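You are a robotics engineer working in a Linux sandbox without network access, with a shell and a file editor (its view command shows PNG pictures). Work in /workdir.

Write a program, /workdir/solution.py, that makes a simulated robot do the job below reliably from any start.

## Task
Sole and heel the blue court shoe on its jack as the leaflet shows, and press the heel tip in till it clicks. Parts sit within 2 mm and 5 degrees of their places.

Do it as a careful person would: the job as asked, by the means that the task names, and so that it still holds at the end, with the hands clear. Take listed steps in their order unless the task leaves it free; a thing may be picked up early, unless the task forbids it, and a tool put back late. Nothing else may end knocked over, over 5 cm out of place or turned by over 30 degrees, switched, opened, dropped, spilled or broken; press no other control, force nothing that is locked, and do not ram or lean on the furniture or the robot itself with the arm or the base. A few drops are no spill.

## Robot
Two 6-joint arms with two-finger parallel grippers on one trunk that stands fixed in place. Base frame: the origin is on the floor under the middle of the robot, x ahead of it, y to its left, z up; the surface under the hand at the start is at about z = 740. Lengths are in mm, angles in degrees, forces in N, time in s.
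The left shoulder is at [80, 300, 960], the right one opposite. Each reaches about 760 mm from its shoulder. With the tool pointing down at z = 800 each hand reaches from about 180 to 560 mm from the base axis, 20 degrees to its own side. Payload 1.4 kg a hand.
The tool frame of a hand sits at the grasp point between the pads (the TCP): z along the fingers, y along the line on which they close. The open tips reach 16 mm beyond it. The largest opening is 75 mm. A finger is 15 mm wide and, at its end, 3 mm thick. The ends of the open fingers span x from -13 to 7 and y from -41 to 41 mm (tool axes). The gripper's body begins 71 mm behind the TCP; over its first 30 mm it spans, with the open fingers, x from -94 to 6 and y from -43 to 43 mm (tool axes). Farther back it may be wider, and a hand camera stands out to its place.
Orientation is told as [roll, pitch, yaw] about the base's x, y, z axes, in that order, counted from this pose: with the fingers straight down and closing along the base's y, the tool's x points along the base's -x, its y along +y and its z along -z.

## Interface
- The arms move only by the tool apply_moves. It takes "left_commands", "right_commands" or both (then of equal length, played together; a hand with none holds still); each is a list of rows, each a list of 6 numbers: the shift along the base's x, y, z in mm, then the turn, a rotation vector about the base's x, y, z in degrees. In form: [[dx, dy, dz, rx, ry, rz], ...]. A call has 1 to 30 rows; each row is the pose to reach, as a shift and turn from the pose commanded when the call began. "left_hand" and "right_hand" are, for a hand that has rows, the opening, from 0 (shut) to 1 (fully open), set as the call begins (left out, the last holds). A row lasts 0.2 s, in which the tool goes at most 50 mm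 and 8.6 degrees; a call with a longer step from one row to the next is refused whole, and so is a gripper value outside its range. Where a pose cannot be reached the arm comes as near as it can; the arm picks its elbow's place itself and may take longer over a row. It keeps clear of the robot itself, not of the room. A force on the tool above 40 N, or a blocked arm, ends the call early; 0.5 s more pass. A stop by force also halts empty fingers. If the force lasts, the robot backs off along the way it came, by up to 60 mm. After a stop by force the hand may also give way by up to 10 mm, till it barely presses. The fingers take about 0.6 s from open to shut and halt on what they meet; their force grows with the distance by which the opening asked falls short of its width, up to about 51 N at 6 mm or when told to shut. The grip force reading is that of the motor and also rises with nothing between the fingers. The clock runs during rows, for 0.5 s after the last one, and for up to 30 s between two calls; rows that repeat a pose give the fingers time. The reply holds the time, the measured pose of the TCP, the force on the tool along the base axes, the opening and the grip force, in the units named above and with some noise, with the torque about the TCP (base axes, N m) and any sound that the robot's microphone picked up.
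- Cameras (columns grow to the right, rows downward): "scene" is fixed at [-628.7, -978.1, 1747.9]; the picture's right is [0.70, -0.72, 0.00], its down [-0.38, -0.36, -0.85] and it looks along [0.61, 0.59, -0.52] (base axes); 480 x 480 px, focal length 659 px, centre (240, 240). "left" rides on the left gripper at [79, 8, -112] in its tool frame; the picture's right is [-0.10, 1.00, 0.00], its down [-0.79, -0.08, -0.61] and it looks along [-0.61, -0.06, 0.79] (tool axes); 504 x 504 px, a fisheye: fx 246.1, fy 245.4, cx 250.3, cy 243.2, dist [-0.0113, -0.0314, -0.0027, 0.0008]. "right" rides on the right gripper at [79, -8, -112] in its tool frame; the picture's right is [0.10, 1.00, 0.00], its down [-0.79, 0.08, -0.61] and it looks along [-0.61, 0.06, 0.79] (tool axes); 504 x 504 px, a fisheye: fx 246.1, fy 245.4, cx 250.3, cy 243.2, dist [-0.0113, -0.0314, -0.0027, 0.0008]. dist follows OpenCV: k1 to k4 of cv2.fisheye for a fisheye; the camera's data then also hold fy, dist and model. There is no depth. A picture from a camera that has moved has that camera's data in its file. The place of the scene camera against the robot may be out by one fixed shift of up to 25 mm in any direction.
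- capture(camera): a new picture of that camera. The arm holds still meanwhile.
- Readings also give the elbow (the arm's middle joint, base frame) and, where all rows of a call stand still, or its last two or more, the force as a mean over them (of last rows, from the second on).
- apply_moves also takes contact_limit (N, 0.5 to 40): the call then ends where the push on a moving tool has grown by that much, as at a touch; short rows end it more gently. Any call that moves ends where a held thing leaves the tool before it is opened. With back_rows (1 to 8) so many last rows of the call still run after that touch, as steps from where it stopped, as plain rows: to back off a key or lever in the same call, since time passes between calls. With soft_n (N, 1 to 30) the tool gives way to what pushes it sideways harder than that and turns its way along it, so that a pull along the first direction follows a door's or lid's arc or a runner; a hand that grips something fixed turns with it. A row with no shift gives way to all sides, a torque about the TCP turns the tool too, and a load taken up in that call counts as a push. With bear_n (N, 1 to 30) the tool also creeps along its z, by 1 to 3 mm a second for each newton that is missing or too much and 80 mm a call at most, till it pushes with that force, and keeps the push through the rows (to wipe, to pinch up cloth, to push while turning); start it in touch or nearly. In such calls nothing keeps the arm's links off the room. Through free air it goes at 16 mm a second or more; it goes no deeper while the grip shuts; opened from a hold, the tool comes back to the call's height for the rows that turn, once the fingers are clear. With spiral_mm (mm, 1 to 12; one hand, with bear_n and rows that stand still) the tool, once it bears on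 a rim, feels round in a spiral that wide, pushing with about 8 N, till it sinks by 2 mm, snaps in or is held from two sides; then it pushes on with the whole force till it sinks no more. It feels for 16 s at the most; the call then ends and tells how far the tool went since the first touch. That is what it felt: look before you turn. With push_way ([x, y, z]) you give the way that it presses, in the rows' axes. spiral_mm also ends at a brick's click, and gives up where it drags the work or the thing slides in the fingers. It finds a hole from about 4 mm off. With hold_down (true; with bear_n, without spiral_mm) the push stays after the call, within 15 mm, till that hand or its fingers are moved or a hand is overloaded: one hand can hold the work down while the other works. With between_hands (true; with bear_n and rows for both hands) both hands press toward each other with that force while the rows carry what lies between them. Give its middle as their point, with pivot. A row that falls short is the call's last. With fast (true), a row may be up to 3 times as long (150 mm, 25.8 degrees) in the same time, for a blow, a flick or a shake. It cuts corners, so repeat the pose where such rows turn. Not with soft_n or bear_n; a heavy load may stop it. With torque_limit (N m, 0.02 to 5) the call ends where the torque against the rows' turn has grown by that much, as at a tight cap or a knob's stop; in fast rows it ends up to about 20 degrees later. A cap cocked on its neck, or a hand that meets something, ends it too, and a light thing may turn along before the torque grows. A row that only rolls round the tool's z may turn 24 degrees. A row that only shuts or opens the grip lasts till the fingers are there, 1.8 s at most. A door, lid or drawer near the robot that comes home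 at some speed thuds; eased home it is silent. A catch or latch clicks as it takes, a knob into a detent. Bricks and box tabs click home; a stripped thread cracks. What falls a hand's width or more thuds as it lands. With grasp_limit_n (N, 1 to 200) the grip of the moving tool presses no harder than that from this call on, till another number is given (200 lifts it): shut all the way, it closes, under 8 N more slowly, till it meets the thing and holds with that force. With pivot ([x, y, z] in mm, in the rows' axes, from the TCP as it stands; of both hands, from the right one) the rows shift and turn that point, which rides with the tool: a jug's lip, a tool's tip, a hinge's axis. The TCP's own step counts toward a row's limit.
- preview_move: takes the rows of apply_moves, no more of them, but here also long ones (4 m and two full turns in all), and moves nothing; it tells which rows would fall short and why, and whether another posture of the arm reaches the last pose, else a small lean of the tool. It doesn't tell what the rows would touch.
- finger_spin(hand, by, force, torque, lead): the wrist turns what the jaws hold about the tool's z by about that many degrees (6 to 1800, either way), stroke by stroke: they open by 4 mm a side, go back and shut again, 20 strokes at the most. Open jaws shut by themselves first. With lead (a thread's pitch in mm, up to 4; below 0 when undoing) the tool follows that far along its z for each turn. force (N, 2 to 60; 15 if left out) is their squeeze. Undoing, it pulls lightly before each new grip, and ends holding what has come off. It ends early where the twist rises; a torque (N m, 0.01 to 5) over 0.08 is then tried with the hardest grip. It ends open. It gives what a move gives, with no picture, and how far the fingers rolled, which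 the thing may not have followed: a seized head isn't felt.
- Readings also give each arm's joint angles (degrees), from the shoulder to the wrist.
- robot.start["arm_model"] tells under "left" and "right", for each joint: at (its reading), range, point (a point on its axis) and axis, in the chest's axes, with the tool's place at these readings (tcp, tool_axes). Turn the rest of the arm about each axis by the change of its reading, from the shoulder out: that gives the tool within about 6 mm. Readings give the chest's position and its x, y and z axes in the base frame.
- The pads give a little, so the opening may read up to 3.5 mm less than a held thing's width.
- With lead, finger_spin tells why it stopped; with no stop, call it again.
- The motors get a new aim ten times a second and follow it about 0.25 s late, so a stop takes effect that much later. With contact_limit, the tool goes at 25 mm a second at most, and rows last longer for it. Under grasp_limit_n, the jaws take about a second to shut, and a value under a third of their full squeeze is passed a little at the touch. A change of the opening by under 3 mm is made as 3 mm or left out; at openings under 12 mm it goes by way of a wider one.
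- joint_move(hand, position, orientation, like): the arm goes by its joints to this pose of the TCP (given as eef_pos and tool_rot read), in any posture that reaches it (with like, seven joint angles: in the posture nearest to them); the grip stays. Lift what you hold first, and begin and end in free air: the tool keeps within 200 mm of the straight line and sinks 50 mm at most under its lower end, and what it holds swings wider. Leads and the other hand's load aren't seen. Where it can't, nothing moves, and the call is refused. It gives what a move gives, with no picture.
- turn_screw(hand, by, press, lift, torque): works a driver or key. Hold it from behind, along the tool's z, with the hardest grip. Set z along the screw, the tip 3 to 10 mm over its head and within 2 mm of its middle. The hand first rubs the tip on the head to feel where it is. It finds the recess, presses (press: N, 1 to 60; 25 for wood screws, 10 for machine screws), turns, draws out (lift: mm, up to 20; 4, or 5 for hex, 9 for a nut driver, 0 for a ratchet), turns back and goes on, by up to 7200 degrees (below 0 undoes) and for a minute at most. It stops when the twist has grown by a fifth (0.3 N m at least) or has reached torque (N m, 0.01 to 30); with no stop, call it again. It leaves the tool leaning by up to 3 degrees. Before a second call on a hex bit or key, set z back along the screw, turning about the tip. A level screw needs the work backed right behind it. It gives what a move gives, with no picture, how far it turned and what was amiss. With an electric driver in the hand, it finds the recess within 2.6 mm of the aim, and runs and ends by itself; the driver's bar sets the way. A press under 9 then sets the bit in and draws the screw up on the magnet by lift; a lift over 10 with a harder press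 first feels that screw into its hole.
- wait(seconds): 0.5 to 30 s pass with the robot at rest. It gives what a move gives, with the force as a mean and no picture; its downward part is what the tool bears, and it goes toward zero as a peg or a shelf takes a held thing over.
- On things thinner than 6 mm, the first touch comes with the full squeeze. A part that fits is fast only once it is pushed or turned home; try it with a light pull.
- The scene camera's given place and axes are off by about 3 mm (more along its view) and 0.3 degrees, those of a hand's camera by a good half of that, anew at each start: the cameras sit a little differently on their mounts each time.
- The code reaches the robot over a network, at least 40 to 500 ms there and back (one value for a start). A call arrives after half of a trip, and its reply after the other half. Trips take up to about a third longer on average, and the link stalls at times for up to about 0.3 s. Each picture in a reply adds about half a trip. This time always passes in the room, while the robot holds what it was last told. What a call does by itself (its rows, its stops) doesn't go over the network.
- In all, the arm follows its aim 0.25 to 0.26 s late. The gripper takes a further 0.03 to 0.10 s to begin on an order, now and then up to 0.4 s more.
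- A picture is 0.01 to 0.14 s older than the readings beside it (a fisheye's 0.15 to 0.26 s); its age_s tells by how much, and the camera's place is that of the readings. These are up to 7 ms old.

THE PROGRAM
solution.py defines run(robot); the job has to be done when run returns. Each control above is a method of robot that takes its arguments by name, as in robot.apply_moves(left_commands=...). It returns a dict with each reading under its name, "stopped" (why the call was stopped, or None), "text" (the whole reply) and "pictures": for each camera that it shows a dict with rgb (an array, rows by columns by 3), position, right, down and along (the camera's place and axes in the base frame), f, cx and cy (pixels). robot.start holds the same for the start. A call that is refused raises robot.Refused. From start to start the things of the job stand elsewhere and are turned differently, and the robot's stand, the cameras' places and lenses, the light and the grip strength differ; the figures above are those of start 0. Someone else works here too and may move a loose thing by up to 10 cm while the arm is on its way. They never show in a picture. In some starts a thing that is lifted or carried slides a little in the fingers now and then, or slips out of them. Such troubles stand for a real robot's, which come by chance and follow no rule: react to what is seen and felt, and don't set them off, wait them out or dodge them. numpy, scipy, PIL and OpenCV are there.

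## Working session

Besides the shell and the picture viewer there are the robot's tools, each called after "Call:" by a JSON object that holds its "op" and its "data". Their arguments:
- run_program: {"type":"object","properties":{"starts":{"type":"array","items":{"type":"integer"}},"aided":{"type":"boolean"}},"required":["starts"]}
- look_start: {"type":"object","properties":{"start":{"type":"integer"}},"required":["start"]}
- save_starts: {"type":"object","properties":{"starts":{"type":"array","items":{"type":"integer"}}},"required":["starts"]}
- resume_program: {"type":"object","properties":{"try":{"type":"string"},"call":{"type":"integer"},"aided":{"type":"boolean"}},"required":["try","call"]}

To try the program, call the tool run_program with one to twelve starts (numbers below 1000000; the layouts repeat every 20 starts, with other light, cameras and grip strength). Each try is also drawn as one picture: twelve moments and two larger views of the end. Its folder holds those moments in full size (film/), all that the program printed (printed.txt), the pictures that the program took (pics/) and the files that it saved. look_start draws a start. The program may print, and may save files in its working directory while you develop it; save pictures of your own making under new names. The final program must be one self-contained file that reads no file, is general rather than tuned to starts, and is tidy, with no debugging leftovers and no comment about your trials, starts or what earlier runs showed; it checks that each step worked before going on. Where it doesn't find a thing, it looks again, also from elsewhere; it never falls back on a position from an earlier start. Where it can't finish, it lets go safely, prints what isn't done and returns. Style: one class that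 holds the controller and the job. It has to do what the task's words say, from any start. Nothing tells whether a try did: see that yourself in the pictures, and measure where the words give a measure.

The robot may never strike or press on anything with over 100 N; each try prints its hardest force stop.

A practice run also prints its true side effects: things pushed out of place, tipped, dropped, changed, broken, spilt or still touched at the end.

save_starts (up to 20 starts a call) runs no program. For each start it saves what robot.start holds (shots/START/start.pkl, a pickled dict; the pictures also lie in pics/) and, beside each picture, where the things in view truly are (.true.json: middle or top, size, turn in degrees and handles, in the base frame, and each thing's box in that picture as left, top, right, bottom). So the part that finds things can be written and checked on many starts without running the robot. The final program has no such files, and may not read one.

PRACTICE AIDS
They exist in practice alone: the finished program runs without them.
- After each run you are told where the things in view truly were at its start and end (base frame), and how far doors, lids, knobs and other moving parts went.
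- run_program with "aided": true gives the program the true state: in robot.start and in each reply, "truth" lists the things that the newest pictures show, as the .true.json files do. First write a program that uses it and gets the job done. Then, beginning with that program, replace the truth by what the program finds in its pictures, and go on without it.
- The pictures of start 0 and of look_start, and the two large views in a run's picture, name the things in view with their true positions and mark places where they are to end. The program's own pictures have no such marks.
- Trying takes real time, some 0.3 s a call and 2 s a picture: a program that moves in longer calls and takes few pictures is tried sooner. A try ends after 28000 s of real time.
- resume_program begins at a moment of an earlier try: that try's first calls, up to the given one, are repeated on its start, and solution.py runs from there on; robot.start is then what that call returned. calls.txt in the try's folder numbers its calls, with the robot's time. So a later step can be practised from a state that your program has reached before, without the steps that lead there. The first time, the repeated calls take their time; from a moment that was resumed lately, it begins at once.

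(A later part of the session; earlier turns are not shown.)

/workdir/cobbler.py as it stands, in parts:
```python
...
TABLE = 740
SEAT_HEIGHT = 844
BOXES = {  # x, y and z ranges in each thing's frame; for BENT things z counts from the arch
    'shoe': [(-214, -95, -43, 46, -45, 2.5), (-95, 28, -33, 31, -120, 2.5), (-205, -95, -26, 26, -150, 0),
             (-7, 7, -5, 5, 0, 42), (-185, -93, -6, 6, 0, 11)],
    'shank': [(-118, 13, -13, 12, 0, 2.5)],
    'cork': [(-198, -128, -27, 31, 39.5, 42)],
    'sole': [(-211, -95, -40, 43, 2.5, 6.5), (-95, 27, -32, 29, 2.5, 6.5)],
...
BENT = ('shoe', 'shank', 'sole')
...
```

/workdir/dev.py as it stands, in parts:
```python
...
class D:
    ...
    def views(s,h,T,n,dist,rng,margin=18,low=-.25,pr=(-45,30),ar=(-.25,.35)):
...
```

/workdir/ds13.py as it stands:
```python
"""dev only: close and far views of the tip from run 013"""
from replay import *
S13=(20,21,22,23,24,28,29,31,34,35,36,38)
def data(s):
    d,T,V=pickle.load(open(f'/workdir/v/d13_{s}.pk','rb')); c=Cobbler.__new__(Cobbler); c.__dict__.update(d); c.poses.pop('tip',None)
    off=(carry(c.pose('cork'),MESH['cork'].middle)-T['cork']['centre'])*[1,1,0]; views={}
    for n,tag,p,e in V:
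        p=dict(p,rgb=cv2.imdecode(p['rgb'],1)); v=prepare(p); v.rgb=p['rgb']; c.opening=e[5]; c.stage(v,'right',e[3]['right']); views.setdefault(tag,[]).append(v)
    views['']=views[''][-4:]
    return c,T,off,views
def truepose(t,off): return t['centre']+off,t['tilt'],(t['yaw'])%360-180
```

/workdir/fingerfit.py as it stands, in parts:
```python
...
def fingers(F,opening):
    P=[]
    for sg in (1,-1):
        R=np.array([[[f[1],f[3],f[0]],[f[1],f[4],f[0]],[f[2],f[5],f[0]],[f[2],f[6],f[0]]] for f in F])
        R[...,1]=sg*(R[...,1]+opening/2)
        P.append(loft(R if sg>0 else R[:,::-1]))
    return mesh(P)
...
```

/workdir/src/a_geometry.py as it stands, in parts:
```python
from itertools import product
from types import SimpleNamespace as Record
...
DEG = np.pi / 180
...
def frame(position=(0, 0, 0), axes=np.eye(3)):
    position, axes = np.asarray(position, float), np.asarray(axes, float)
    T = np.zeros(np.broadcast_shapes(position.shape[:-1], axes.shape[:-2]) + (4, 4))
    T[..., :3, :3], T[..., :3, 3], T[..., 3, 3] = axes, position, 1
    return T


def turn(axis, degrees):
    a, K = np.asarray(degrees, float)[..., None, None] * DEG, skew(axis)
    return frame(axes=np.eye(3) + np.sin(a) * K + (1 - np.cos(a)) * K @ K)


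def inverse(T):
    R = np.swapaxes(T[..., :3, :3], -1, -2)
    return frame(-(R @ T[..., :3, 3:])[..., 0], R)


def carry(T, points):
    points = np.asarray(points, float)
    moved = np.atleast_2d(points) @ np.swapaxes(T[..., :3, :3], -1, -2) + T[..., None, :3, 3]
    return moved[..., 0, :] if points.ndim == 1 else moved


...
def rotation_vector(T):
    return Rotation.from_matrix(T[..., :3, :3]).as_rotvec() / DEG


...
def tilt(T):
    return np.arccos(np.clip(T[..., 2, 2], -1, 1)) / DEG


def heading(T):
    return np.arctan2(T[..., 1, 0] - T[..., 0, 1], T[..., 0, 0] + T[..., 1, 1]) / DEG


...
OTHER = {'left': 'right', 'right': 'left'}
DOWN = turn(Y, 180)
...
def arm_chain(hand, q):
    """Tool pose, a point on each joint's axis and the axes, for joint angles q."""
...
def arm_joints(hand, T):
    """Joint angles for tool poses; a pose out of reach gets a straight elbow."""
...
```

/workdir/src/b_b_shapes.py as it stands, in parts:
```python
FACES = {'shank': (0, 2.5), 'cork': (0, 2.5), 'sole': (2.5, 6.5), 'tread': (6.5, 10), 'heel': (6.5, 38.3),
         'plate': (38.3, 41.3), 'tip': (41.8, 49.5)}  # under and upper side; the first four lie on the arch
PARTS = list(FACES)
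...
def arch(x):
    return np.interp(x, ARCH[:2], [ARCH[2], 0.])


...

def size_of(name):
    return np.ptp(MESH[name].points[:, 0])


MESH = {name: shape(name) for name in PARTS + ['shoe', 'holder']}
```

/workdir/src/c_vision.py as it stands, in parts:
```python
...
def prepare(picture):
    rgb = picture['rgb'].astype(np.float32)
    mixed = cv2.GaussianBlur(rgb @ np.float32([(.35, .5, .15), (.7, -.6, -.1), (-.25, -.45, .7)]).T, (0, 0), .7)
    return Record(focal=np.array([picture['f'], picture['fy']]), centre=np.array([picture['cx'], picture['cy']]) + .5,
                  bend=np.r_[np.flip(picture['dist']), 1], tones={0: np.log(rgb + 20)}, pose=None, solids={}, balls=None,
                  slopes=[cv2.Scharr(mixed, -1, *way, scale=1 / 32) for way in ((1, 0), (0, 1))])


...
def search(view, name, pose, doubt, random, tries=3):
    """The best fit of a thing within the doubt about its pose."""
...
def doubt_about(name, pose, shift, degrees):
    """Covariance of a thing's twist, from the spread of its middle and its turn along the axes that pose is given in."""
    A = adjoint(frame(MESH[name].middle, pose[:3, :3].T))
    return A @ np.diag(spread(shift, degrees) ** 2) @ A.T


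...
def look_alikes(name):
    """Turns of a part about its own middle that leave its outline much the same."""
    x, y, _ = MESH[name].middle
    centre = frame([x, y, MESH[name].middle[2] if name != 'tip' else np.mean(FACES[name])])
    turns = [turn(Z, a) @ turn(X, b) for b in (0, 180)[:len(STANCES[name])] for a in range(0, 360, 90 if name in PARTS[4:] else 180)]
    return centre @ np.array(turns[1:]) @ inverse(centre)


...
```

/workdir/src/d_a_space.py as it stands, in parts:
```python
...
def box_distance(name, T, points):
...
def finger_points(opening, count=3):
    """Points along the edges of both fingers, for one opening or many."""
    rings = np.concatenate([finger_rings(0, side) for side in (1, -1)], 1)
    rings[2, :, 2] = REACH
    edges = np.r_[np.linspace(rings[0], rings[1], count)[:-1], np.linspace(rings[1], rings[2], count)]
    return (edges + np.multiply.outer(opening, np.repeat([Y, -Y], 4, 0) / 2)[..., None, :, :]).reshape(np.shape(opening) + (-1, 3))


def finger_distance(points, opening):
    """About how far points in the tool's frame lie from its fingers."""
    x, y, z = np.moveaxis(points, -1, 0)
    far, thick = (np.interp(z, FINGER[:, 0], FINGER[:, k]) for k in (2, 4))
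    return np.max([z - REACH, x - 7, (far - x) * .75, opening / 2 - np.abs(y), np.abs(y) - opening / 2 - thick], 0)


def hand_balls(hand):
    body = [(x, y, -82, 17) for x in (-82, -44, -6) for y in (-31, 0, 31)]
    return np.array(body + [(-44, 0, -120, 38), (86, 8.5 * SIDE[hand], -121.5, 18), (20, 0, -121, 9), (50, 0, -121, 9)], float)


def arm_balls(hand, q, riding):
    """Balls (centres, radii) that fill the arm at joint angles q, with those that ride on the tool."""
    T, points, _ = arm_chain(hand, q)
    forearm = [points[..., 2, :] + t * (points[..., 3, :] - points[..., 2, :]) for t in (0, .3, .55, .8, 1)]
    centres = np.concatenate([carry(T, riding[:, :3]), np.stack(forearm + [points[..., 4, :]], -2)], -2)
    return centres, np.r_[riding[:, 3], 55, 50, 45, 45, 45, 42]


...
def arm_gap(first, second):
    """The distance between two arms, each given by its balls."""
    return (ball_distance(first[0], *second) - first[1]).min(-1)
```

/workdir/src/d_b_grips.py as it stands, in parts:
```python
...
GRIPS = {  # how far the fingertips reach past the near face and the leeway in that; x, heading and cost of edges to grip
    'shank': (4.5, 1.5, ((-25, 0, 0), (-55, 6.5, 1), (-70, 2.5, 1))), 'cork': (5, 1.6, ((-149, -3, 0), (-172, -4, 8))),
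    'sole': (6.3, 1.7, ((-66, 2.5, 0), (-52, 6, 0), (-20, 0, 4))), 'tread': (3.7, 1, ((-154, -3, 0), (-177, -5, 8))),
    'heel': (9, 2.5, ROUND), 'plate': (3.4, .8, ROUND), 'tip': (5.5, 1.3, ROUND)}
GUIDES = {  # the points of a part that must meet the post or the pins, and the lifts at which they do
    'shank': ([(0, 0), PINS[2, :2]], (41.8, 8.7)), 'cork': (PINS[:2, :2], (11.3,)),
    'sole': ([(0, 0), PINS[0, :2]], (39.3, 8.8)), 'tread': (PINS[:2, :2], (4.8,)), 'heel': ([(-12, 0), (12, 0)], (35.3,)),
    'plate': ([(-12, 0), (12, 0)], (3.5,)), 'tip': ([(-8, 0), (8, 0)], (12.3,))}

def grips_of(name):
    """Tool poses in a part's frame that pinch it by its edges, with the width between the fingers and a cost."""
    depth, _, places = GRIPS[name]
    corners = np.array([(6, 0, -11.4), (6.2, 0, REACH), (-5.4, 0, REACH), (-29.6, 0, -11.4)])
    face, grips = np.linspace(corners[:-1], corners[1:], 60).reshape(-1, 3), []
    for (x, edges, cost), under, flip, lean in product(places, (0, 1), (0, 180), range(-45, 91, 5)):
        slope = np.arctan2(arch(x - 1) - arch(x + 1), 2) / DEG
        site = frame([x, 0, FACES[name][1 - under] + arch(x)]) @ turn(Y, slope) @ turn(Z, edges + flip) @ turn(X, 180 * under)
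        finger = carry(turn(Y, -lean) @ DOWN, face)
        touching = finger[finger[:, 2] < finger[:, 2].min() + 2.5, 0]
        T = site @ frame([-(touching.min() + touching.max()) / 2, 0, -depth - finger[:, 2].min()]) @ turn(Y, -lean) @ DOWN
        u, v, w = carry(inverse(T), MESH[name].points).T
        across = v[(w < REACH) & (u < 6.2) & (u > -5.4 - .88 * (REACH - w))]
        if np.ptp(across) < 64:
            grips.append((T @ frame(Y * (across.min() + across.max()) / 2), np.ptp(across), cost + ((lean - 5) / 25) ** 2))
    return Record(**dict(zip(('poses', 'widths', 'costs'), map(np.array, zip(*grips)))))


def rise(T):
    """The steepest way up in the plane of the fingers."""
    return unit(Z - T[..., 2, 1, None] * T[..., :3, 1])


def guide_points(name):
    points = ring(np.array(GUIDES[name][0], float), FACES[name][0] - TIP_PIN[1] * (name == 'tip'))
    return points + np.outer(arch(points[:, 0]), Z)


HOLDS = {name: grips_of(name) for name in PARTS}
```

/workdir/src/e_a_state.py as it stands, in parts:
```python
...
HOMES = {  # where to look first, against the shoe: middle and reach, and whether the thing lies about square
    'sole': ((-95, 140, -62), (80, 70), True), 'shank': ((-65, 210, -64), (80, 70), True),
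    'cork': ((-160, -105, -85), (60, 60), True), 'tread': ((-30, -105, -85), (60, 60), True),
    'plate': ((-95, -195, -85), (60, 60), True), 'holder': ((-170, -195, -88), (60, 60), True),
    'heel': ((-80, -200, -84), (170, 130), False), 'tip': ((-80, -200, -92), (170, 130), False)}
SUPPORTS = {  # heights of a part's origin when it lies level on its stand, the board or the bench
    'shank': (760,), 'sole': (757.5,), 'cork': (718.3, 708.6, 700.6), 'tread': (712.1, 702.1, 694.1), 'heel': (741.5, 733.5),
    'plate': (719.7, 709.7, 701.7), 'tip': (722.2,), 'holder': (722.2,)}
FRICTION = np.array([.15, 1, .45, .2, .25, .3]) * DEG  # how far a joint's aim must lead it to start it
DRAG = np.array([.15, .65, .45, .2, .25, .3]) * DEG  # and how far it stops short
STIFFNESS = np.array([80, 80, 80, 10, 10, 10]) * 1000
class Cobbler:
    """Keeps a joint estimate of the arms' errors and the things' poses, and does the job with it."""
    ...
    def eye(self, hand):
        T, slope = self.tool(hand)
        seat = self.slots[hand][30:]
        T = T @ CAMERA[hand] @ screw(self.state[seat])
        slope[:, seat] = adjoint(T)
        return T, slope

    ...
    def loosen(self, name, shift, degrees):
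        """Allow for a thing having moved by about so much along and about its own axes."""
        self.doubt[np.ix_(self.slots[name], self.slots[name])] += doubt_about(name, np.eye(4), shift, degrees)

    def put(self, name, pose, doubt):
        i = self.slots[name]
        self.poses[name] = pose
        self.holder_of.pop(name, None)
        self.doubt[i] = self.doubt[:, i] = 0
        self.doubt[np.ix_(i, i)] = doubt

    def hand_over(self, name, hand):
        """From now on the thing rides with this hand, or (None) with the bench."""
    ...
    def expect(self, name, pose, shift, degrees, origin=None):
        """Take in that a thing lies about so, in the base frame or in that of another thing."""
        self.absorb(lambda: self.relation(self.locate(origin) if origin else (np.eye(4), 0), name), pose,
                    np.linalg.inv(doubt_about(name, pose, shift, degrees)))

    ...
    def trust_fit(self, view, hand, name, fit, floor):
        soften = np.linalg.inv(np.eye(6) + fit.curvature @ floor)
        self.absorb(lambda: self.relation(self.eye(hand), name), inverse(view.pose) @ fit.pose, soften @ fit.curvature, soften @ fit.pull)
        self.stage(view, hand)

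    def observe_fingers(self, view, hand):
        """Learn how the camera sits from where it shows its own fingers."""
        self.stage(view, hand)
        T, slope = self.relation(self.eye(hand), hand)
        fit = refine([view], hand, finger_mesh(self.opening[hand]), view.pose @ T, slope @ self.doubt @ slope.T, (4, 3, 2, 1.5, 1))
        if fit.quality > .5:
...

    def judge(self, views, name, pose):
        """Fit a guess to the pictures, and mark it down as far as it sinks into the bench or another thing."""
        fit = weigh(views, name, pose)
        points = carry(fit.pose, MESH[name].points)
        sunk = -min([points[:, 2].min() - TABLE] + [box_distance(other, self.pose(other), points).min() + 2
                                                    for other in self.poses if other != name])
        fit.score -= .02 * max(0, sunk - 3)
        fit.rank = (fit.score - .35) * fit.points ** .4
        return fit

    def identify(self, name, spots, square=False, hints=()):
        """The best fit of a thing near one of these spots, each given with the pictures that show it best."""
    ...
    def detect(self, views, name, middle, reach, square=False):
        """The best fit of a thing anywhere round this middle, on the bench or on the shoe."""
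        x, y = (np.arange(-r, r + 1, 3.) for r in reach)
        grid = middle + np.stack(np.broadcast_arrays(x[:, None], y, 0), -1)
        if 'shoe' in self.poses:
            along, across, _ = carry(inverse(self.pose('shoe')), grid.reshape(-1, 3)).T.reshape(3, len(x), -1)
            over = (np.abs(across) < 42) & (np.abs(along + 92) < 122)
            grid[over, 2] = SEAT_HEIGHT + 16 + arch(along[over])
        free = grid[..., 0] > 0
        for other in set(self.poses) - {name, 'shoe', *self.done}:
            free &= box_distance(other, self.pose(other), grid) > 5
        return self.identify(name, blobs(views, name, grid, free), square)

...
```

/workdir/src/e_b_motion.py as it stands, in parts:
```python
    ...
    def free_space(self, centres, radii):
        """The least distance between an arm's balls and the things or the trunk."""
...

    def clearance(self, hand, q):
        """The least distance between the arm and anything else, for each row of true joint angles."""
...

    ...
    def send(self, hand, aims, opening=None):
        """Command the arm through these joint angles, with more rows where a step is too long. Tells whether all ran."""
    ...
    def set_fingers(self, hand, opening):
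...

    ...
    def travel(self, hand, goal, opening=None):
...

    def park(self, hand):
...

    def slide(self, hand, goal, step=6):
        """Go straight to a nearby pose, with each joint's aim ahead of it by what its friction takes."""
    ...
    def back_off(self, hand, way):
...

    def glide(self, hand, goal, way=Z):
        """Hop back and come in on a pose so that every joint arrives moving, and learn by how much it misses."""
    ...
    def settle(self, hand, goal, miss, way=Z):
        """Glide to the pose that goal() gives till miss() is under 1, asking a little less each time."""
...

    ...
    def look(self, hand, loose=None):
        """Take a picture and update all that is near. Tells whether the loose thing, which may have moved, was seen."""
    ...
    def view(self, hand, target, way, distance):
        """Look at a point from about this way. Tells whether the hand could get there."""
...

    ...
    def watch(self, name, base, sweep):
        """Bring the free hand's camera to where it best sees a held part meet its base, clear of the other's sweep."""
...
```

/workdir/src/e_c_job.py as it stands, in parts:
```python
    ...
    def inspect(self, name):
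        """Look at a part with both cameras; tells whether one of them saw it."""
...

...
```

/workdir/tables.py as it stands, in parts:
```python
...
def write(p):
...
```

```bash
cd /workdir && mv src/e_c_job.py v/e_c_job_old.py && cat > src/e_c_find.py <<'E'

    # ------------------------------------------------------------ finding things

    def find_shoe(self):
        target = middle = np.array([450, 20, 865.])
        for hand, way in [('left', (.25, -.15, -1)), ('right', (.25, .15, -1)), ('left', (.5, -.5, -1)), ('right', (.5, .5, -1))] * 2:
            fit = self.view(hand, target, way, 290) and self.detect(self.views[-1:], 'shoe', middle, (190, 230), True)
            if fit and fit.score > .5:
                target = carry(fit.pose, MESH['shoe'].middle)
                fit = search(self.views[-1], 'shoe', fit.pose, doubt_about('shoe', fit.pose, 2, 2), self.random)
                if fit.quality > .7 and fit.points > 190:
                    break
            self.park(hand)
        else:
            raise RuntimeError('the shoe is not to be seen')
        level = frame([*fit.pose[:2, 3], SEAT_HEIGHT]) @ turn(Z, heading(fit.pose))
        self.put('shoe', level, doubt_about('shoe', level, [30, 30, .01], [.01, .01, 5]))
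        self.trust_fit(self.views[-1], hand, 'shoe', fit, doubt_about('shoe', np.eye(4), .5, .3))
        del self.fixtures['anything']
        floor = TABLE - SEAT_HEIGHT
        for name, T in (('bench', frame([-90, 0, floor])), ('leaflet', frame([31, 0, floor]) @ turn(Y, 31)),
                        ('rest', frame([-90, 190, -35])), ('board', frame([-90, -170, -60]))):
            self.fixtures[name] = self.pose('shoe') @ T
        return hand

    def accept(self, name, fit):
        self.put(name, fit.pose, fit.doubt + doubt_about(name, fit.pose, 1, .7))

    def rest_level(self, name):
        """Where a thing is seen to lie level at the height of a known support, take that as exact and return it."""
        T, middle = self.pose(name), MESH[name].middle
        for height in SUPPORTS[name]:
            if tilt(T) < 4 and abs(carry(T, middle)[2] - middle[2] - height) < 3:
                level = turn(Z, heading(T))
                level[:3, 3] = [*(carry(T, middle) - carry(level, middle))[:2], height]
                self.expect(name, level, [99, 99, .4], [.2, .2, 99])
                return height
        return None

    def survey_side(self, hand):
        """Find the things on one side of the shoe."""
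        s, homes = SIDE[hand], {name: home for name, home in HOMES.items() if home[0][1] * SIDE[hand] > 0}
        middle, self.views = np.mean([home[0] for home in homes.values()], 0), []
        for shift, way in (((0, 0, 0), (.2, 0, -1)), ((-40, 0, 0), (.5, .4 * s, -1)), ((30, 0, 0), (.4, -.5 * s, -1)),
                           ((-30, 30 * s, 0), (0, -.2 * s, -1))):
            self.view(hand, carry(self.pose('shoe'), middle + shift), way, 210)
            for name, (place, reach, square) in homes.items():
                if name not in self.poses and len(self.views) > (0 if square else 2):
                    fit = self.detect(self.views, name, carry(self.pose('shoe'), place), reach, square)
                    if fit and fit.score > .58:
                        self.accept(name, fit)
        for name in homes:
            if name in self.poses and self.rest_level(name) == SUPPORTS[name][0]:
                self.homes[name] = self.pose(name)

    def survey(self):
        """Find the shoe and the parts; seeing them from several sides also calibrates both arms."""
        for hand in SIDE:
            self.observe_fingers(prepare(self.robot.start['pictures'][hand]), hand)
        first = self.find_shoe()
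        for hand in (first, OTHER[first]):
            for way, distance in (((.2, -.3 * SIDE[hand], -1), 250), ((.3, -SIDE[hand], -1), 200), ((1, -.2 * SIDE[hand], -1), 210)):
                self.view(hand, carry(self.pose('shoe'), [MESH['shoe'].middle[0], 0, 20]), way, distance)
            self.survey_side(hand)
            self.park(hand)
        for fixture, (height, offsets) in STANDS.items():
            places = [carry(self.homes[name], MESH[name].middle)[:2] + offset for name, offset in offsets.items() if name in self.homes]
            place = np.median(places, 0) if places else self.fixtures[fixture][:2, 3]
            self.fixtures[fixture] = frame([*place, height]) @ turn(Z, heading(self.pose('shoe')))

    def look_round(self, place, ways, distance, obstacle, pose):
        """Take pictures of a place with the nearer hand, keeping clear of what may stand there."""
        hand = 'left' if place[1] > .7 * self.pose('shoe')[1, 3] else 'right'
        self.fixtures[obstacle] = pose
        try:
            self.park(OTHER[hand])
            return hand if sum(self.view(hand, place, way * np.array([1, SIDE[hand], 1]), distance) for way in ways) else None
        finally:
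            del self.fixtures[obstacle]

    def confirm(self, name, guess):
        """Look closely from several sides where a part is thought to be. Tells whether it is there."""
        middle = carry(guess, MESH[name].middle)
        hand = self.look_round(middle, ((.1, 0, -1), (0, -.9, -1), (.9, 0, -1)), 110 + size_of(name) / 2.2, name, guess)
        fit = hand and self.identify(name, [(middle, self.views[::-1][:4])], hints=[guess])
        if not fit or fit.score < .57:
            return False
        self.accept(name, fit)
        self.look(hand, name)
        self.rest_level(name)
        return True

    def find(self, name):
        """Look for a part where it last was, then round there, then all over the bench. Tells whether it was found."""
        shoe, guess, self.views = self.pose('shoe'), self.poses.pop(name, None), []
        last = carry(shoe, HOMES[name][0]) if guess is None else carry(guess, MESH[name].middle)
        if guess is not None and self.distance(carry(guess, MESH[name].points), BOXES).min() < 12 and self.confirm(name, guess):
            return True
        tiles = carry(shoe, list(product((-170, -20), (-330, -190, -60, 60, 190, 330), (0,))))
        places = [np.r_[p[:2], TABLE + 13] for p in sorted([last, *tiles], key=lambda p: np.linalg.norm((p - last)[:2]))]
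        for ways in (((.2, 0, -1), (.5, .5, -1), (.3, -.5, -1)), ((-.2, .2, -1), (.9, 0, -1), (0, -.9, -1))):
            for place in places:
                self.views = []
                seen = self.look_round(place, ways, 220, 'anything', frame([shoe[0, 3] - 90, shoe[1, 3], TABLE + 30]))
                fit = seen and self.detect(self.views, name, place, (125, 125))
                if fit and fit.score > .44 and self.confirm(name, fit.pose):
                    return True
        return False

    def find_in_hand(self, name):
        """See afresh how a part sits in the fingers."""
        hand, self.views = self.holder_of[name], []
        for way in ((.2, SIDE[hand], -.3), (.7, SIDE[hand], -1)):
            self.view(OTHER[hand], self.middle(name), way, 130 + size_of(name) / 3)
        self.look(hand)
        fit = self.identify(name, [(self.middle(name), self.views)], hints=[self.pose(name)])
        if fit.score > .57:
            self.accept(name, fit)
            self.hand_over(name, hand)
        self.inspect(name)
E
cat > src/e_d_plan.py <<'E'

    # ------------------------------------------------------------ choosing hands and grips

    def finger_gaps(self, name, pose, grips):
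        """For grips on a part at this pose, how far the open fingers stay from the floors and from other things."""
        points, others = carry(pose @ grips.poses, finger_points(grips.widths + 11)), set(BOXES) - {name, *FLOORS}
        middle = MESH[name].middle
        if np.linalg.norm(carry(pose, middle) - carry(self.pose('shoe'), middle)) < 15:
            others -= {'shoe', *self.done}
        return self.distance(points, FLOORS).min(-1), self.distance(points, others).min(-1)

    def grip_costs(self, hand, name, grips, pose, lift, slack=0):
        """What it costs to hold a part by each grip at this pose and above it; infinite where the hand cannot."""
        T = pose @ grips.poses
        q = arm_joints(hand, np.array([T, frame(lift * rise(T)) @ T]))
        room, costs = self.room(hand, q).min(0), np.full(len(T), np.inf)
        i = np.flatnonzero((room > 2.5 - slack) & (rise(T)[:, 2] > .6) & (T[:, 2, 2] < 0))
        if len(i):
            body = self.free_space(*arm_balls(hand, q[:, i], hand_balls(hand))).min(0)
            floor, other = self.finger_gaps(name, pose, Record(poses=grips.poses[i], widths=grips.widths[i]))
            wants = (2 - room[i] / 6, 2 - body / 9, 2 - other / 2, np.minimum(2, 1 - floor / 2), 2 - q[0, i, 2] / .55, 4 * T[i, 2, 1])
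            possible = (body > 5 - slack) & (other > .5 - slack) & (floor > 2 - GRIPS[name][0] - slack)
            costs[i] = np.where(possible, sum(np.maximum(0, want) ** 2 for want in wants[:-1]) + wants[-1] ** 2, np.inf)
        return costs

    def stops(self, name):
        """Places to put a part down for a new grip: the thing that it then sits on (None: a stand) and its pose there."""
        spins = turn(Z, np.arange(0, 360, 30))
        if name == 'tip':
            return [('holder', spin) for spin in spins if 'holder' in self.poses]
        points, poses = MESH[name].points, [self.homes[name]] if name in self.homes else []
        if name not in BENT:
            level = frame([*-MESH[name].middle[:2], -points[:, 2].min()])
            free = [self.fixtures['board'] @ frame(spot) @ spin @ level for spot in BOARD_SPOTS for spin in spins]
            poses += [T for T in free if self.distance(carry(T, points[::5]) + 5 * Z, set(BOXES) - {name}).min() > 4]
        return [(None, T) for T in poses]

    def targets(self, name):
        """Where a part can be brought, each with the cost of going on from there: first its place, then the stops."""
        grips = HOLDS[name]
        place = Record(base='shoe', seat=np.eye(4), pose=self.pose('shoe'), lift=GUIDES[name][1][0] + 25, cost=0)
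        final = {hand: grips.costs + self.grip_costs(hand, name, grips, place.pose, place.lift) for hand in SIDE}
        targets = [place]
        for base, seat in self.stops(name):
            pose = self.pose(base) @ seat if base else seat
            cost = 12 + min((final[hand] + self.grip_costs(hand, name, grips, pose, 45)).min() for hand in SIDE)
            targets += [Record(base=base, seat=seat, pose=pose, lift=40, cost=cost)] if np.isfinite(cost) else []
        return targets

    def onward(self, hand, name, grips, targets, slack=0):
        """The cost of getting a part to the shoe, for each target and each grip."""
        return np.array([target.cost + self.grip_costs(hand, name, grips, target.pose, target.lift, slack) for target in targets])

    def meeting(self, name, giver, grip, width, onward):
        """How the other hand can best take over a part that is held so: the cost, the part's pose and the new grip."""
        taker, grips, draw, n = OTHER[giver], HOLDS[name], self.random.uniform, 5000
        theirs = inverse(grip) @ grips.poses @ frame(np.outer([0, -12, -25], Z))[:, None]
        apart = np.minimum(finger_distance(carry(theirs, finger_points(grips.widths + 5, 9)), width + 5),
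                           finger_distance(carry(inverse(theirs), finger_points(width + 5, 9)), grips.widths[:, None] + 5)).min((0, 2))
        costs = np.where(apart > 4, 15 + onward + grips.costs + np.maximum(0, 2 - apart / 5) ** 2, np.inf)
        chosen = np.argsort(costs)[:16]
        over = self.pose('shoe')[:3, 3] * [1, .3, 0]
        T = (frame(over + draw([-190, -150, 830], [-40, 150, 1040], (n, 3))) @ turn(Z, draw(-180, 180, n))
             @ turn(Y, draw(-130, 60, n)) @ turn(X, draw(-12, 12, n)) @ DOWN)
        backs = frame(np.outer([0, -50], Z))
        room = self.room(taker, arm_joints(taker, T[:, None] @ backs)).min(1)
        good = np.flatnonzero(room > 5)
        good = good[self.free_space(*self.arm(taker, T[good])) > 25]
        poses = T[good, None] @ inverse(grips.poses[chosen])
        room = np.minimum(room[good, None], self.room(giver, arm_joints(giver, (poses @ grip)[..., None, :, :] @ backs)).min(-1))
        total = np.where(room > 5, costs[chosen] + np.maximum(0, 2.5 - room / 10) ** 2 + (T[good, None, 2, 3] - 830) / 100, np.inf)
        for i, j in np.transpose(np.unravel_index(np.argsort(total, None)[:200], total.shape)):
            if np.isfinite(total[i, j]):
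                tools = {taker: T[good[i]], giver: poses[i, j] @ grip}
                bodies = {hand: arm_balls(hand, arm_joints(hand, tools[hand]), hand_balls(hand)) for hand in SIDE}
                if (min(arm_gap(self.arm(hand, tools[hand]), bodies[OTHER[hand]]) for hand in SIDE) > 14
                        and self.free_space(*self.arm(giver, tools[giver] @ backs)).min() > 25):
                    return total[i, j], poses[i, j], chosen[j]
        return np.inf, None, None

    def choose_pick(self, name):
        """The hand and the number of the grip with which a lying part gets to the shoe most easily."""
        grips, targets = HOLDS[name], self.targets(name)
        now = {hand: grips.costs + self.grip_costs(hand, name, grips, self.pose(name), 45) for hand in SIDE}
        later = {hand: self.onward(hand, name, grips, targets).min(0) for hand in SIDE}
        options = [((now[hand] + later[hand]).min(), hand, (now[hand] + later[hand]).argmin()) for hand in SIDE]
        if min(options)[0] > 40:
            options += [(now[hand][k] + self.meeting(name, hand, grips.poses[k], grips.widths[k], later[OTHER[hand]])[0], hand, k)
                        for hand in SIDE for k in np.argsort(now[hand])[:24:2] if np.isfinite(now[hand][k])]
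        cost, hand, k = min(options)
        if np.isinf(cost):
            raise RuntimeError('no hand can take the %s to the shoe' % name)
        return hand, k
E
cat > src/e_e_job.py <<'E'

    # ------------------------------------------------------------ picking up and putting down

    def close_on(self, name, hand, grip, width, way):
        """Bring the fingers round a part from this side, guided by the hand's camera, and shut them."""
        def goal(back=0):
            return frame(way * back) @ self.pose(name) @ grip

        def miss():
            now, wanted = (carry(T, 13 * Z) for T in (inverse(self.pose(name)) @ self.pose(hand), grip))
            off = now - wanted - Z * (arch(now[0]) - arch(wanted[0])) * (name in BENT)
            return np.abs(off / [2, 2, GRIPS[name][1]]).max()

        self.glide(hand, goal(25), way)
        self.inspect(name)
        self.set_fingers(hand, width + 11)
        self.glide(hand, goal(10), way)
        self.inspect(name)
        for _ in range(3):
            self.settle(hand, goal, miss, way)
            self.inspect(name)
            if miss() < 1.4:
                break
        if miss() > 2.2:
            raise RuntimeError('the fingers do not get round the %s' % name)
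        self.set_fingers(hand, 0)
        if abs(self.opening[hand] + 1.5 - width) > 5:
            self.set_fingers(hand, width + 11)
            raise RuntimeError('the fingers missed the %s' % name)

    def pick(self, name, hand, grip, width):
        """Take a part from where it lies, or from the other hand, and check that it came along."""
        giver, T = self.holder_of.get(name), self.pose(name) @ grip
        way = -T[:3, 2] if giver else rise(T)
        self.travel(hand, frame(way * 45) @ T, 75)
        self.inspect(name)
        try:
            self.close_on(name, hand, grip, width, way)
        except RuntimeError:
            self.back_off(hand, way * 45)
            raise
        self.hand_over(name, hand)
        self.width = self.opening[hand]
        self.loosen(name, [1.5, 1.5, .5], [1.5, 1.5, 3])
        self.expect(name, inverse(grip), [99, .7, 99], [99, 99, 3], hand)
        if giver:
            self.set_fingers(giver, self.opening[giver] + 12)
            self.back_off(giver, -50 * self.pose(giver)[:3, 2])
        else:
            self.back_off(hand, way * 35)
        self.inspect(name)

    def fetch(self, name):
        hand, k = self.choose_pick(name)
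        grip, width = HOLDS[name].poses[k], HOLDS[name].widths[k]
        floor, _ = self.finger_gaps(name, self.pose(name), Record(poses=grip, widths=width))
        self.park(OTHER[hand])
        self.pick(name, hand, frame(self.pose(name)[2, :3] * max(0, -floor - .3)) @ grip, width)

    def release(self, name):
        hand = self.holder_of[name]
        self.hand_over(name, None)
        self.set_fingers(hand, self.opening[hand] + 11)
        self.loosen(name, 1, 1.5)
        self.back_off(hand, 35 * Z)

    def set_down(self, name, pose):
        hand = self.holder_of[name]
        self.travel(hand, frame(40 * Z) @ pose @ inverse(self.poses[name]))
        for lift in (20, 7):
            self.inspect(name)
            self.glide(hand, frame(lift * Z) @ pose @ inverse(self.poses[name]))
        self.slide(hand, frame(-3 * Z) @ pose @ inverse(self.poses[name]), 3)
        self.release(name)
        self.inspect(name)
        self.rest_level(name)

    def pass_on(self, name):
        """Take the held part a step further: to the shoe, else to a stop, else to the other hand."""
        hand, grips, targets = self.holder_of[name], HOLDS[name], self.targets(name)
        held = Record(poses=inverse(self.poses[name])[None], widths=np.array([self.width + 1.5]))
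        costs = self.onward(hand, name, held, targets, 2)[:, 0]
        self.park(OTHER[hand])
        if np.isfinite(costs.min()):
            target = targets[costs.argmin()]
            return self.fit(name, target.base, target.seat) if target.base else self.set_down(name, target.pose)
        later = self.onward(OTHER[hand], name, grips, targets).min(0)
        cost, pose, k = self.meeting(name, hand, held.poses[0], held.widths[0], later)
        if np.isinf(cost):
            return self.put_aside(name)
        self.travel(hand, pose @ held.poses[0])
        self.inspect(name)
        return self.pick(name, OTHER[hand], grips.poses[k], grips.widths[k])

    def put_aside(self, name):
        """Lay a held part on a free spot of the board or the bench, whichever way up it is held."""
        hand, draw, n = self.holder_of[name], self.random.uniform, 4000
        T = turn(Z, draw(-90, 90, n)) @ turn(Y, draw(-50, 20, n)) @ DOWN
        points = carry(T @ self.poses[name], MESH[name].points[::9])
        spots = carry(self.pose('shoe'), np.c_[draw(-170, -20, n), draw(80, 290, n) * SIDE[hand], np.zeros(n)]) * [1, 1, 0]
        T[:, :3, 3] = spots - points.mean(1) * [1, 1, 0] + np.outer(TABLE + 22 - points[..., 2].min(1), Z)
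        q = arm_joints(hand, T)
        i = np.flatnonzero(self.room(hand, q) > 4)[:600]
        self.travel(hand, frame(25 * Z) @ T[i[(self.clearance(hand, q[i]) - tilt(T[i] @ self.poses[name]) / 30).argmax()]])
        self.back_off(hand, -Z * self.distance(carry(self.pose(name), MESH[name].points), BOXES).min())
        self.release(name)
        raise RuntimeError('the %s had to be laid aside' % name)

    # ------------------------------------------------------------ fitting

    def offsets(self, name, base='shoe', seat=np.eye(4)):
        """Where a part's guide points lie against their places."""
        points = guide_points(name)
        return carry(inverse(self.pose(base)) @ self.pose(name), points) - carry(seat, points)

    def in_place(self, name, lift=0):
        off, angle = self.offsets(name), np.linalg.norm(rotation_vector(inverse(self.pose('shoe')) @ self.pose(name)))
        return np.linalg.norm(off[:, :2], axis=1).max() < 1.7 and -2.5 < off[:, 2].max() < 1.7 + lift and angle < 4

    def overhang(self, name):
        """How far the fingertips stand out under the part that they hold."""
        tips = carry(inverse(self.poses[name]), finger_points(self.width))
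        return FACES[name][0] - (tips[:, 2] - arch(tips[:, 0])).min()

    def thread(self, name, lift, goal, offsets):
        """Line a held part up just above the post or the pins that it meets at this lift, and lower it over them."""
        def miss():
            off = offsets() - hover
            return max(np.linalg.norm(off[:, :2], axis=1).max() / .6, abs(off[:, 2].mean()) / 1.6)

        hand = self.holder_of[name]
        for attempt in range(7):
            hover = carry(turn(Z, 144 * attempt), [.8 * (attempt > 1), 0, lift + 2.5])
            for _ in range(3):
                self.settle(hand, lambda: goal(hover), miss)
                self.inspect(name)
                if miss() < 1.4:
                    break
            self.slide(hand, goal(hover - 7.5 * Z), 2.5)
            self.loosen(name, .3, 1)
            self.inspect(name)
            if offsets()[:, 2].max() < max(lift - 1.3, self.overhang(name) + 1):
                return
            self.back_off(hand, 8 * Z)
            self.inspect(name)
        raise RuntimeError('the %s does not go on' % name)

    def fit(self, name, base, seat):
        """Thread the held part on the shoe (or the tip into its holder) and let go of it on its seat."""
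        def goal(shift):
            return self.pose(base) @ frame(shift) @ seat @ inverse(self.poses[name])

        hand, lifts = self.holder_of[name], GUIDES[name][1]
        self.travel(hand, goal((lifts[0] + 25) * Z))
        self.inspect(name)
        self.glide(hand, goal((lifts[0] + 12) * Z))
        self.watch(name, base, [goal(0 * Z), goal(max(45, lifts[0] + 25) * Z)])
        self.inspect(name)
        self.clicked = False
        for lift in lifts:
            self.slide(hand, goal((lift + 7) * Z))
            self.inspect(name)
            self.thread(name, lift, goal, lambda: self.offsets(name, base, seat))
        for depth in (2, 4, 7):
            self.slide(hand, goal(-depth * Z), 4)
            self.inspect(name)
            if self.offsets(name, base, seat)[:, 2].max() < max(2.5, self.overhang(name) + 3.5):
                break
        if name == 'tip' and base == 'shoe' and self.in_place(name, 11):
            self.press(hand)
        self.release(name)
        self.inspect(name)

    def press(self, hand):
        """Push straight down, harder step by step, till a click is heard; then ease off."""
        q, height = self.q[hand], self.pose(hand)[2, 3]
        T, points, axes = arm_chain(hand, q)
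        give = np.cross(axes, T[:3, 3] - points) @ -Z / STIFFNESS
        for force in range(6, 39, 4):
            if self.clicked or not self.send(hand, [q + give * force] * 3) or self.pose(hand)[2, 3] < height - 20:
                break
        self.send(hand, np.linspace(self.aim[hand], self.q[hand], 5)[1:])

    def press_tip(self):
        """Press the tip, which stands in the post, home with shut fingers."""
        top = frame(FACES['tip'][1] * Z)
        poses = np.array([top @ turn(Z, angle) @ pointing(lean, .5) for angle in range(-60, 61, 20) for lean in range(0, 56, 5)])
        pushes = Record(poses=poses, widths=np.zeros(len(poses)))
        costs = {hand: self.grip_costs(hand, 'tip', pushes, self.pose('tip'), 30) + tilt(poses @ DOWN) / 10 for hand in SIDE}
        hand = min(SIDE, key=lambda hand: costs[hand].min())
        if np.isinf(costs[hand].min()):
            raise RuntimeError('no hand reaches the tip')
        push = poses[costs[hand].argmin()]
        self.park(OTHER[hand])
        self.travel(hand, frame(30 * Z) @ self.pose('tip') @ push, 0)
        for lift in (12, 4, 4):
            self.look(hand)
            self.glide(hand, frame(lift * Z) @ self.pose('tip') @ push)
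        self.slide(hand, frame(-3 * Z) @ self.pose('tip') @ push, 3)
        self.press(hand)
        self.back_off(hand, 35 * Z)
        self.set_fingers(hand, 75)
        self.loosen('tip', [.3, .3, 3], 1.5)
        self.inspect('tip')

    # ------------------------------------------------------------ the job

    def retreat(self):
        """Lift any hand that is close to something."""
        for hand in SIDE:
            if self.free_space(*self.arm(hand)) < 15:
                self.back_off(hand, 45 * Z)

    def advance(self, name):
        """Do what a part needs next. Tells whether it needed nothing more."""
        if name in self.holder_of:
            self.pass_on(name)
        elif name == 'tip' and self.clicked and np.abs(self.offsets(name)).max() < 5:
            return True
        elif not self.in_place(name, 11 * (name == 'tip')):
            self.fetch(name)
        elif name == 'tip':
            self.press_tip()
        else:
            return True
        return False

    def mount(self, name):
        """Get a part to its place, starting afresh after each mishap. Tells whether it is there."""
        sure = name in self.poses and name != 'tip'
        for _ in range(16):
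            try:
                if not sure:
                    self.retreat()
                    if name in self.holder_of:
                        self.find_in_hand(name)
                    elif not self.find(name):
                        print('The %s is nowhere to be seen.' % name)
                        return False
                sure = True
                if self.advance(name):
                    self.expect(name, np.eye(4), .5, .5, 'shoe')
                    self.done.append(name)
                    return True
            except (RuntimeError, self.robot.Refused) as mishap:
                print('Trying again: %s.' % mishap)
                sure = False
        return False

    def clear_hands(self):
        """Lay down what is still held and take both hands away from the work."""
        for step in [self.retreat] + [partial(self.put_aside, name) for name in self.holder_of] + [partial(self.park, hand) for hand in SIDE] * 2:
            try:
                step()
            except (RuntimeError, self.robot.Refused) as mishap:
                print('While clearing away: %s.' % mishap)

    def work(self):
        try:
            self.survey()
            all(self.mount(name) for name in PARTS)
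        except (RuntimeError, self.robot.Refused) as mishap:
            print('Stopping: %s.' % mishap)
        self.clear_hands()
        left = [name for name in PARTS if name not in self.done]
        print('Not done: %s.' % ', '.join(left) if left else 'The shoe is soled and heeled, and the tip has clicked home.')


def run(robot):
    Cobbler(robot).work()
E
python3 - <<'E'
p='src/a_geometry.py'; s=open(p).read()
s=s.replace("from itertools import product","from functools import partial\nfrom itertools import product",1); open(p,'w').write(s)
p='src/d_b_grips.py'; s=open(p).read()
a=s.index('def grips_of'); b=s.index('def rise')
s=s[:a]+'''def pointing(lean, band):
    """A tool pose that leans so, with the lowest band of its fingers centred on the origin and reaching down to it."""
    corners, T = np.array([(6, 0, -11.4), (6.2, 0, REACH), (-5.4, 0, REACH), (-29.6, 0, -11.4)]), turn(Y, -lean) @ DOWN
    x, _, z = carry(T, np.linspace(corners[:-1], corners[1:], 60).reshape(-1, 3)).T
    low = x[z < z.min() + band]
    return frame([-(low.min() + low.max()) / 2, 0, -z.min()]) @ T


def grips_of(name):
    """Tool poses in a part's frame that pinch it by its edges, with the width between the fingers and a cost."""
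    (depth, _, places), body, grips = GRIPS[name], hand_balls('left'), []
    for (x, edges, cost), under, flip, lean in product(places, (0, 1), (0, 180), range(-45, 91, 5)):
        slope = np.arctan2(arch(x - 1) - arch(x + 1), 2) / DEG
        site = frame([x, 0, FACES[name][1 - under] + arch(x)]) @ turn(Y, slope) @ turn(Z, edges + flip) @ turn(X, 180 * under)
        T = site @ frame(-depth * Z) @ pointing(lean, 2.5)
        u, v, w = carry(inverse(T), MESH[name].points).T
        across = v[(w < REACH) & (u < 6.2) & (u > -5.4 - .88 * (REACH - w))]
        if np.ptp(across) < 64 and (box_distance(name, np.eye(4), carry(T, body[:, :3])) > body[:, 3] + 4).all():
            grips.append((T @ frame(Y * (across.min() + across.max()) / 2), np.ptp(across), cost + ((lean - 5) / 25) ** 2))
    return Record(**dict(zip(('poses', 'widths', 'costs'), map(np.array, zip(*grips)))))


'''+s[b:]
open(p,'w').write(s)
p='src/e_a_state.py'; s=open(p).read()
s=s.replace("FRICTION = ","""STANDS = {  # height of each stand, and where its middle lies from those of the things on it
    'board': (748, {'cork': (68, -42), 'tread': (-65, -43), 'plate': (0, 45), 'holder': (78, 46)}),
    'rest': (748, {'sole': (0, 24)})}
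BOARD_SPOTS = ((-1, 40, 0), (72, -42, 0))
FRICTION = """,1)
s=s.replace("""        sunk = -min([points[:, 2].min() - TABLE] + [box_distance(other, self.pose(other), points).min() + 2
                                                    for other in self.poses if other != name])
        fit.score -= .02 * max(0, sunk - 3)
""","""        gaps = {other: box_distance(other, self.pose(other), np.r_[[carry(fit.pose, core_of(name))], points])
                for other in self.poses if other != name}
        sunk = -min([points[:, 2].min() - TABLE] + [gap.min() + 2 for gap in gaps.values()])
        fit.score -= .02 * max(0, sunk - 3) + .3 * any(gap[0] < 0 for other, gap in gaps.items() if other in PARTS)
""")
s=s.replace('''        x, y = (np.arange(-r, r + 1, 3.) for r in reach)
''','''        for view, other in product(views, set(self.poses) - set(self.holder_of)):
            view.solids[other] = carry(inverse(view.pose) @ self.poses[other], MESH[other].triangles)
        x, y = (np.arange(-r, r + 1, 3.) for r in reach)
''')
open(p,'w').write(s)
p='src/c_vision.py'; s=open(p).read()
s=s.replace("""    x, y, _ = MESH[name].middle
    centre = frame([x, y, MESH[name].middle[2] if name != 'tip' else np.mean(FACES[name])])
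""","""    centre = frame(core_of(name))
"""); open(p,'w').write(s)
p='src/b_b_shapes.py'; s=open(p).read()
s=s.replace("def size_of(name):","""def core_of(name):
    \"\"\"The middle of a thing, the tip's pin not counted.\"\"\"
    return np.r_[MESH[name].middle[:2], np.mean(FACES[name])] if name == 'tip' else MESH[name].middle


def size_of(name):"""); open(p,'w').write(s)
E
python3 build.py; cat > /tmp/t5.py <<'E'
import sys; sys.path.insert(0,'/workdir')
import time; t=time.time()
from ds13 import *
print(time.time()-t,{k:len(v.costs) for k,v in HOLDS.items()})
for s in S13:
    c,T,off,V=data(s); m={k:carry(c.poses[k],MESH[k].middle)[:2] for k in c.poses}
    b=T['parts board']['centre'][:2]+off[:2] if 'parts board' in T else m['cork']*np.nan; r=T['sole rest']['centre'][:2]+off[:2] if 'sole rest' in T else b*np.nan
    print(s,*[(b-m[k]).round() for k in ('cork','tread','plate','holder') if k in m],*[(r-m[k]).round() for k in ('sole','shank')],'%.0f %.0f'%(heading(c.poses['cork']),heading(c.poses['sole'])),T['parts board'].get('yaw'),T['parts board'].get('size'),T.get('sole rest',{}).get('size'))
E
python3 /tmp/t5.py
```

```text
0.8238699436187744 {'shank': 318, 'cork': 224, 'sole': 256, 'tread': 224, 'heel': 224, 'plate': 224, 'tip': 224}
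20 [ 70. -36.] [-60. -43.] [-2. 48.] [75. 52.] [ 4. 24.] [-37. -54.] 3 -1 -87.0 [156.0, 240.0, 24.0] [240.0, 140.0, 60.0]
21 [ 65. -45.] [-64. -32.] [ 7. 49.] [83. 41.] [-2. 25.] [-47. -51.] -6 -3 -95.0 [156.0, 240.0, 24.0] [240.0, 140.0, 60.0]
22 [ 68. -40.] [-62. -39.] [ 1. 48.] [78. 48.] [ 1. 24.] [-35. -56.] -0 3 -91.0 [156.0, 240.0, 24.0] [240.0, 140.0, 60.0]
23 [ 66. -43.] [-63. -40.] [ 1. 46.] [78. 44.] [ 5. 22.] [-26. -60.] -1 6 -93.0 [156.0, 240.0, 24.0] [240.0, 140.0, 60.0]
24 [ 69. -39.] [-60. -42.] [-0. 47.] [77. 49.] [ 2. 23.] [-37. -56.] 1 1 -89.0 [156.0, 240.0, 24.0] [240.0, 140.0, 60.0]
28 [ 68. -40.] [-62. -37.] [ 3. 49.] [80. 48.] [-6. 26.] [-46. -53.] -1 -0 -90.0 [156.0, 240.0, 24.0] [240.0, 140.0, 60.0]
29 [ 68. -40.] [-62. -39.] [ 1. 48.] [78. 48.] [-2. 24.] [-39. -56.] -0 2 -90.0 [156.0, 240.0, 24.0] [240.0, 140.0, 60.0]
31 [ 67. -41.] [-63. -38.] [ 2. 48.] [79. 47.] [-5. 26.] [-45. -52.] -1 -0 -90.0 [156.0, 240.0, 24.0] [240.0, 140.0, 60.0]
34 [ 66. -43.] [-64. -38.] [ 2. 48.] [79. 45.] [-6. 23.] [-33. -60.] -2 9 -92.0 [156.0, 240.0, 24.0] [240.0, 140.0, 60.0]
35 [ 69. -38.] [-61. -37.] [ 2. 50.] [79. 50.] [-5. 26.] [-47. -51.] -0 -1 -89.0 [156.0, 240.0, 24.0] [240.0, 140.0, 60.0]
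36 [ 68. -40.] [-61. -40.] [ 1. 48.] [78. 48.] [ 1. 24.] [-41. -53.] -0 -2 -90.0 [156.0, 240.0, 24.0] [240.0, 140.0, 60.0]
38 [ 69. -38.] [-61. -42.] [-1. 48.] [76. 50.] [-3. 24.] [-40. -56.] 2 2 -88.0 [156.0, 240.0, 24.0] [240.0, 140.0, 60.0]
```

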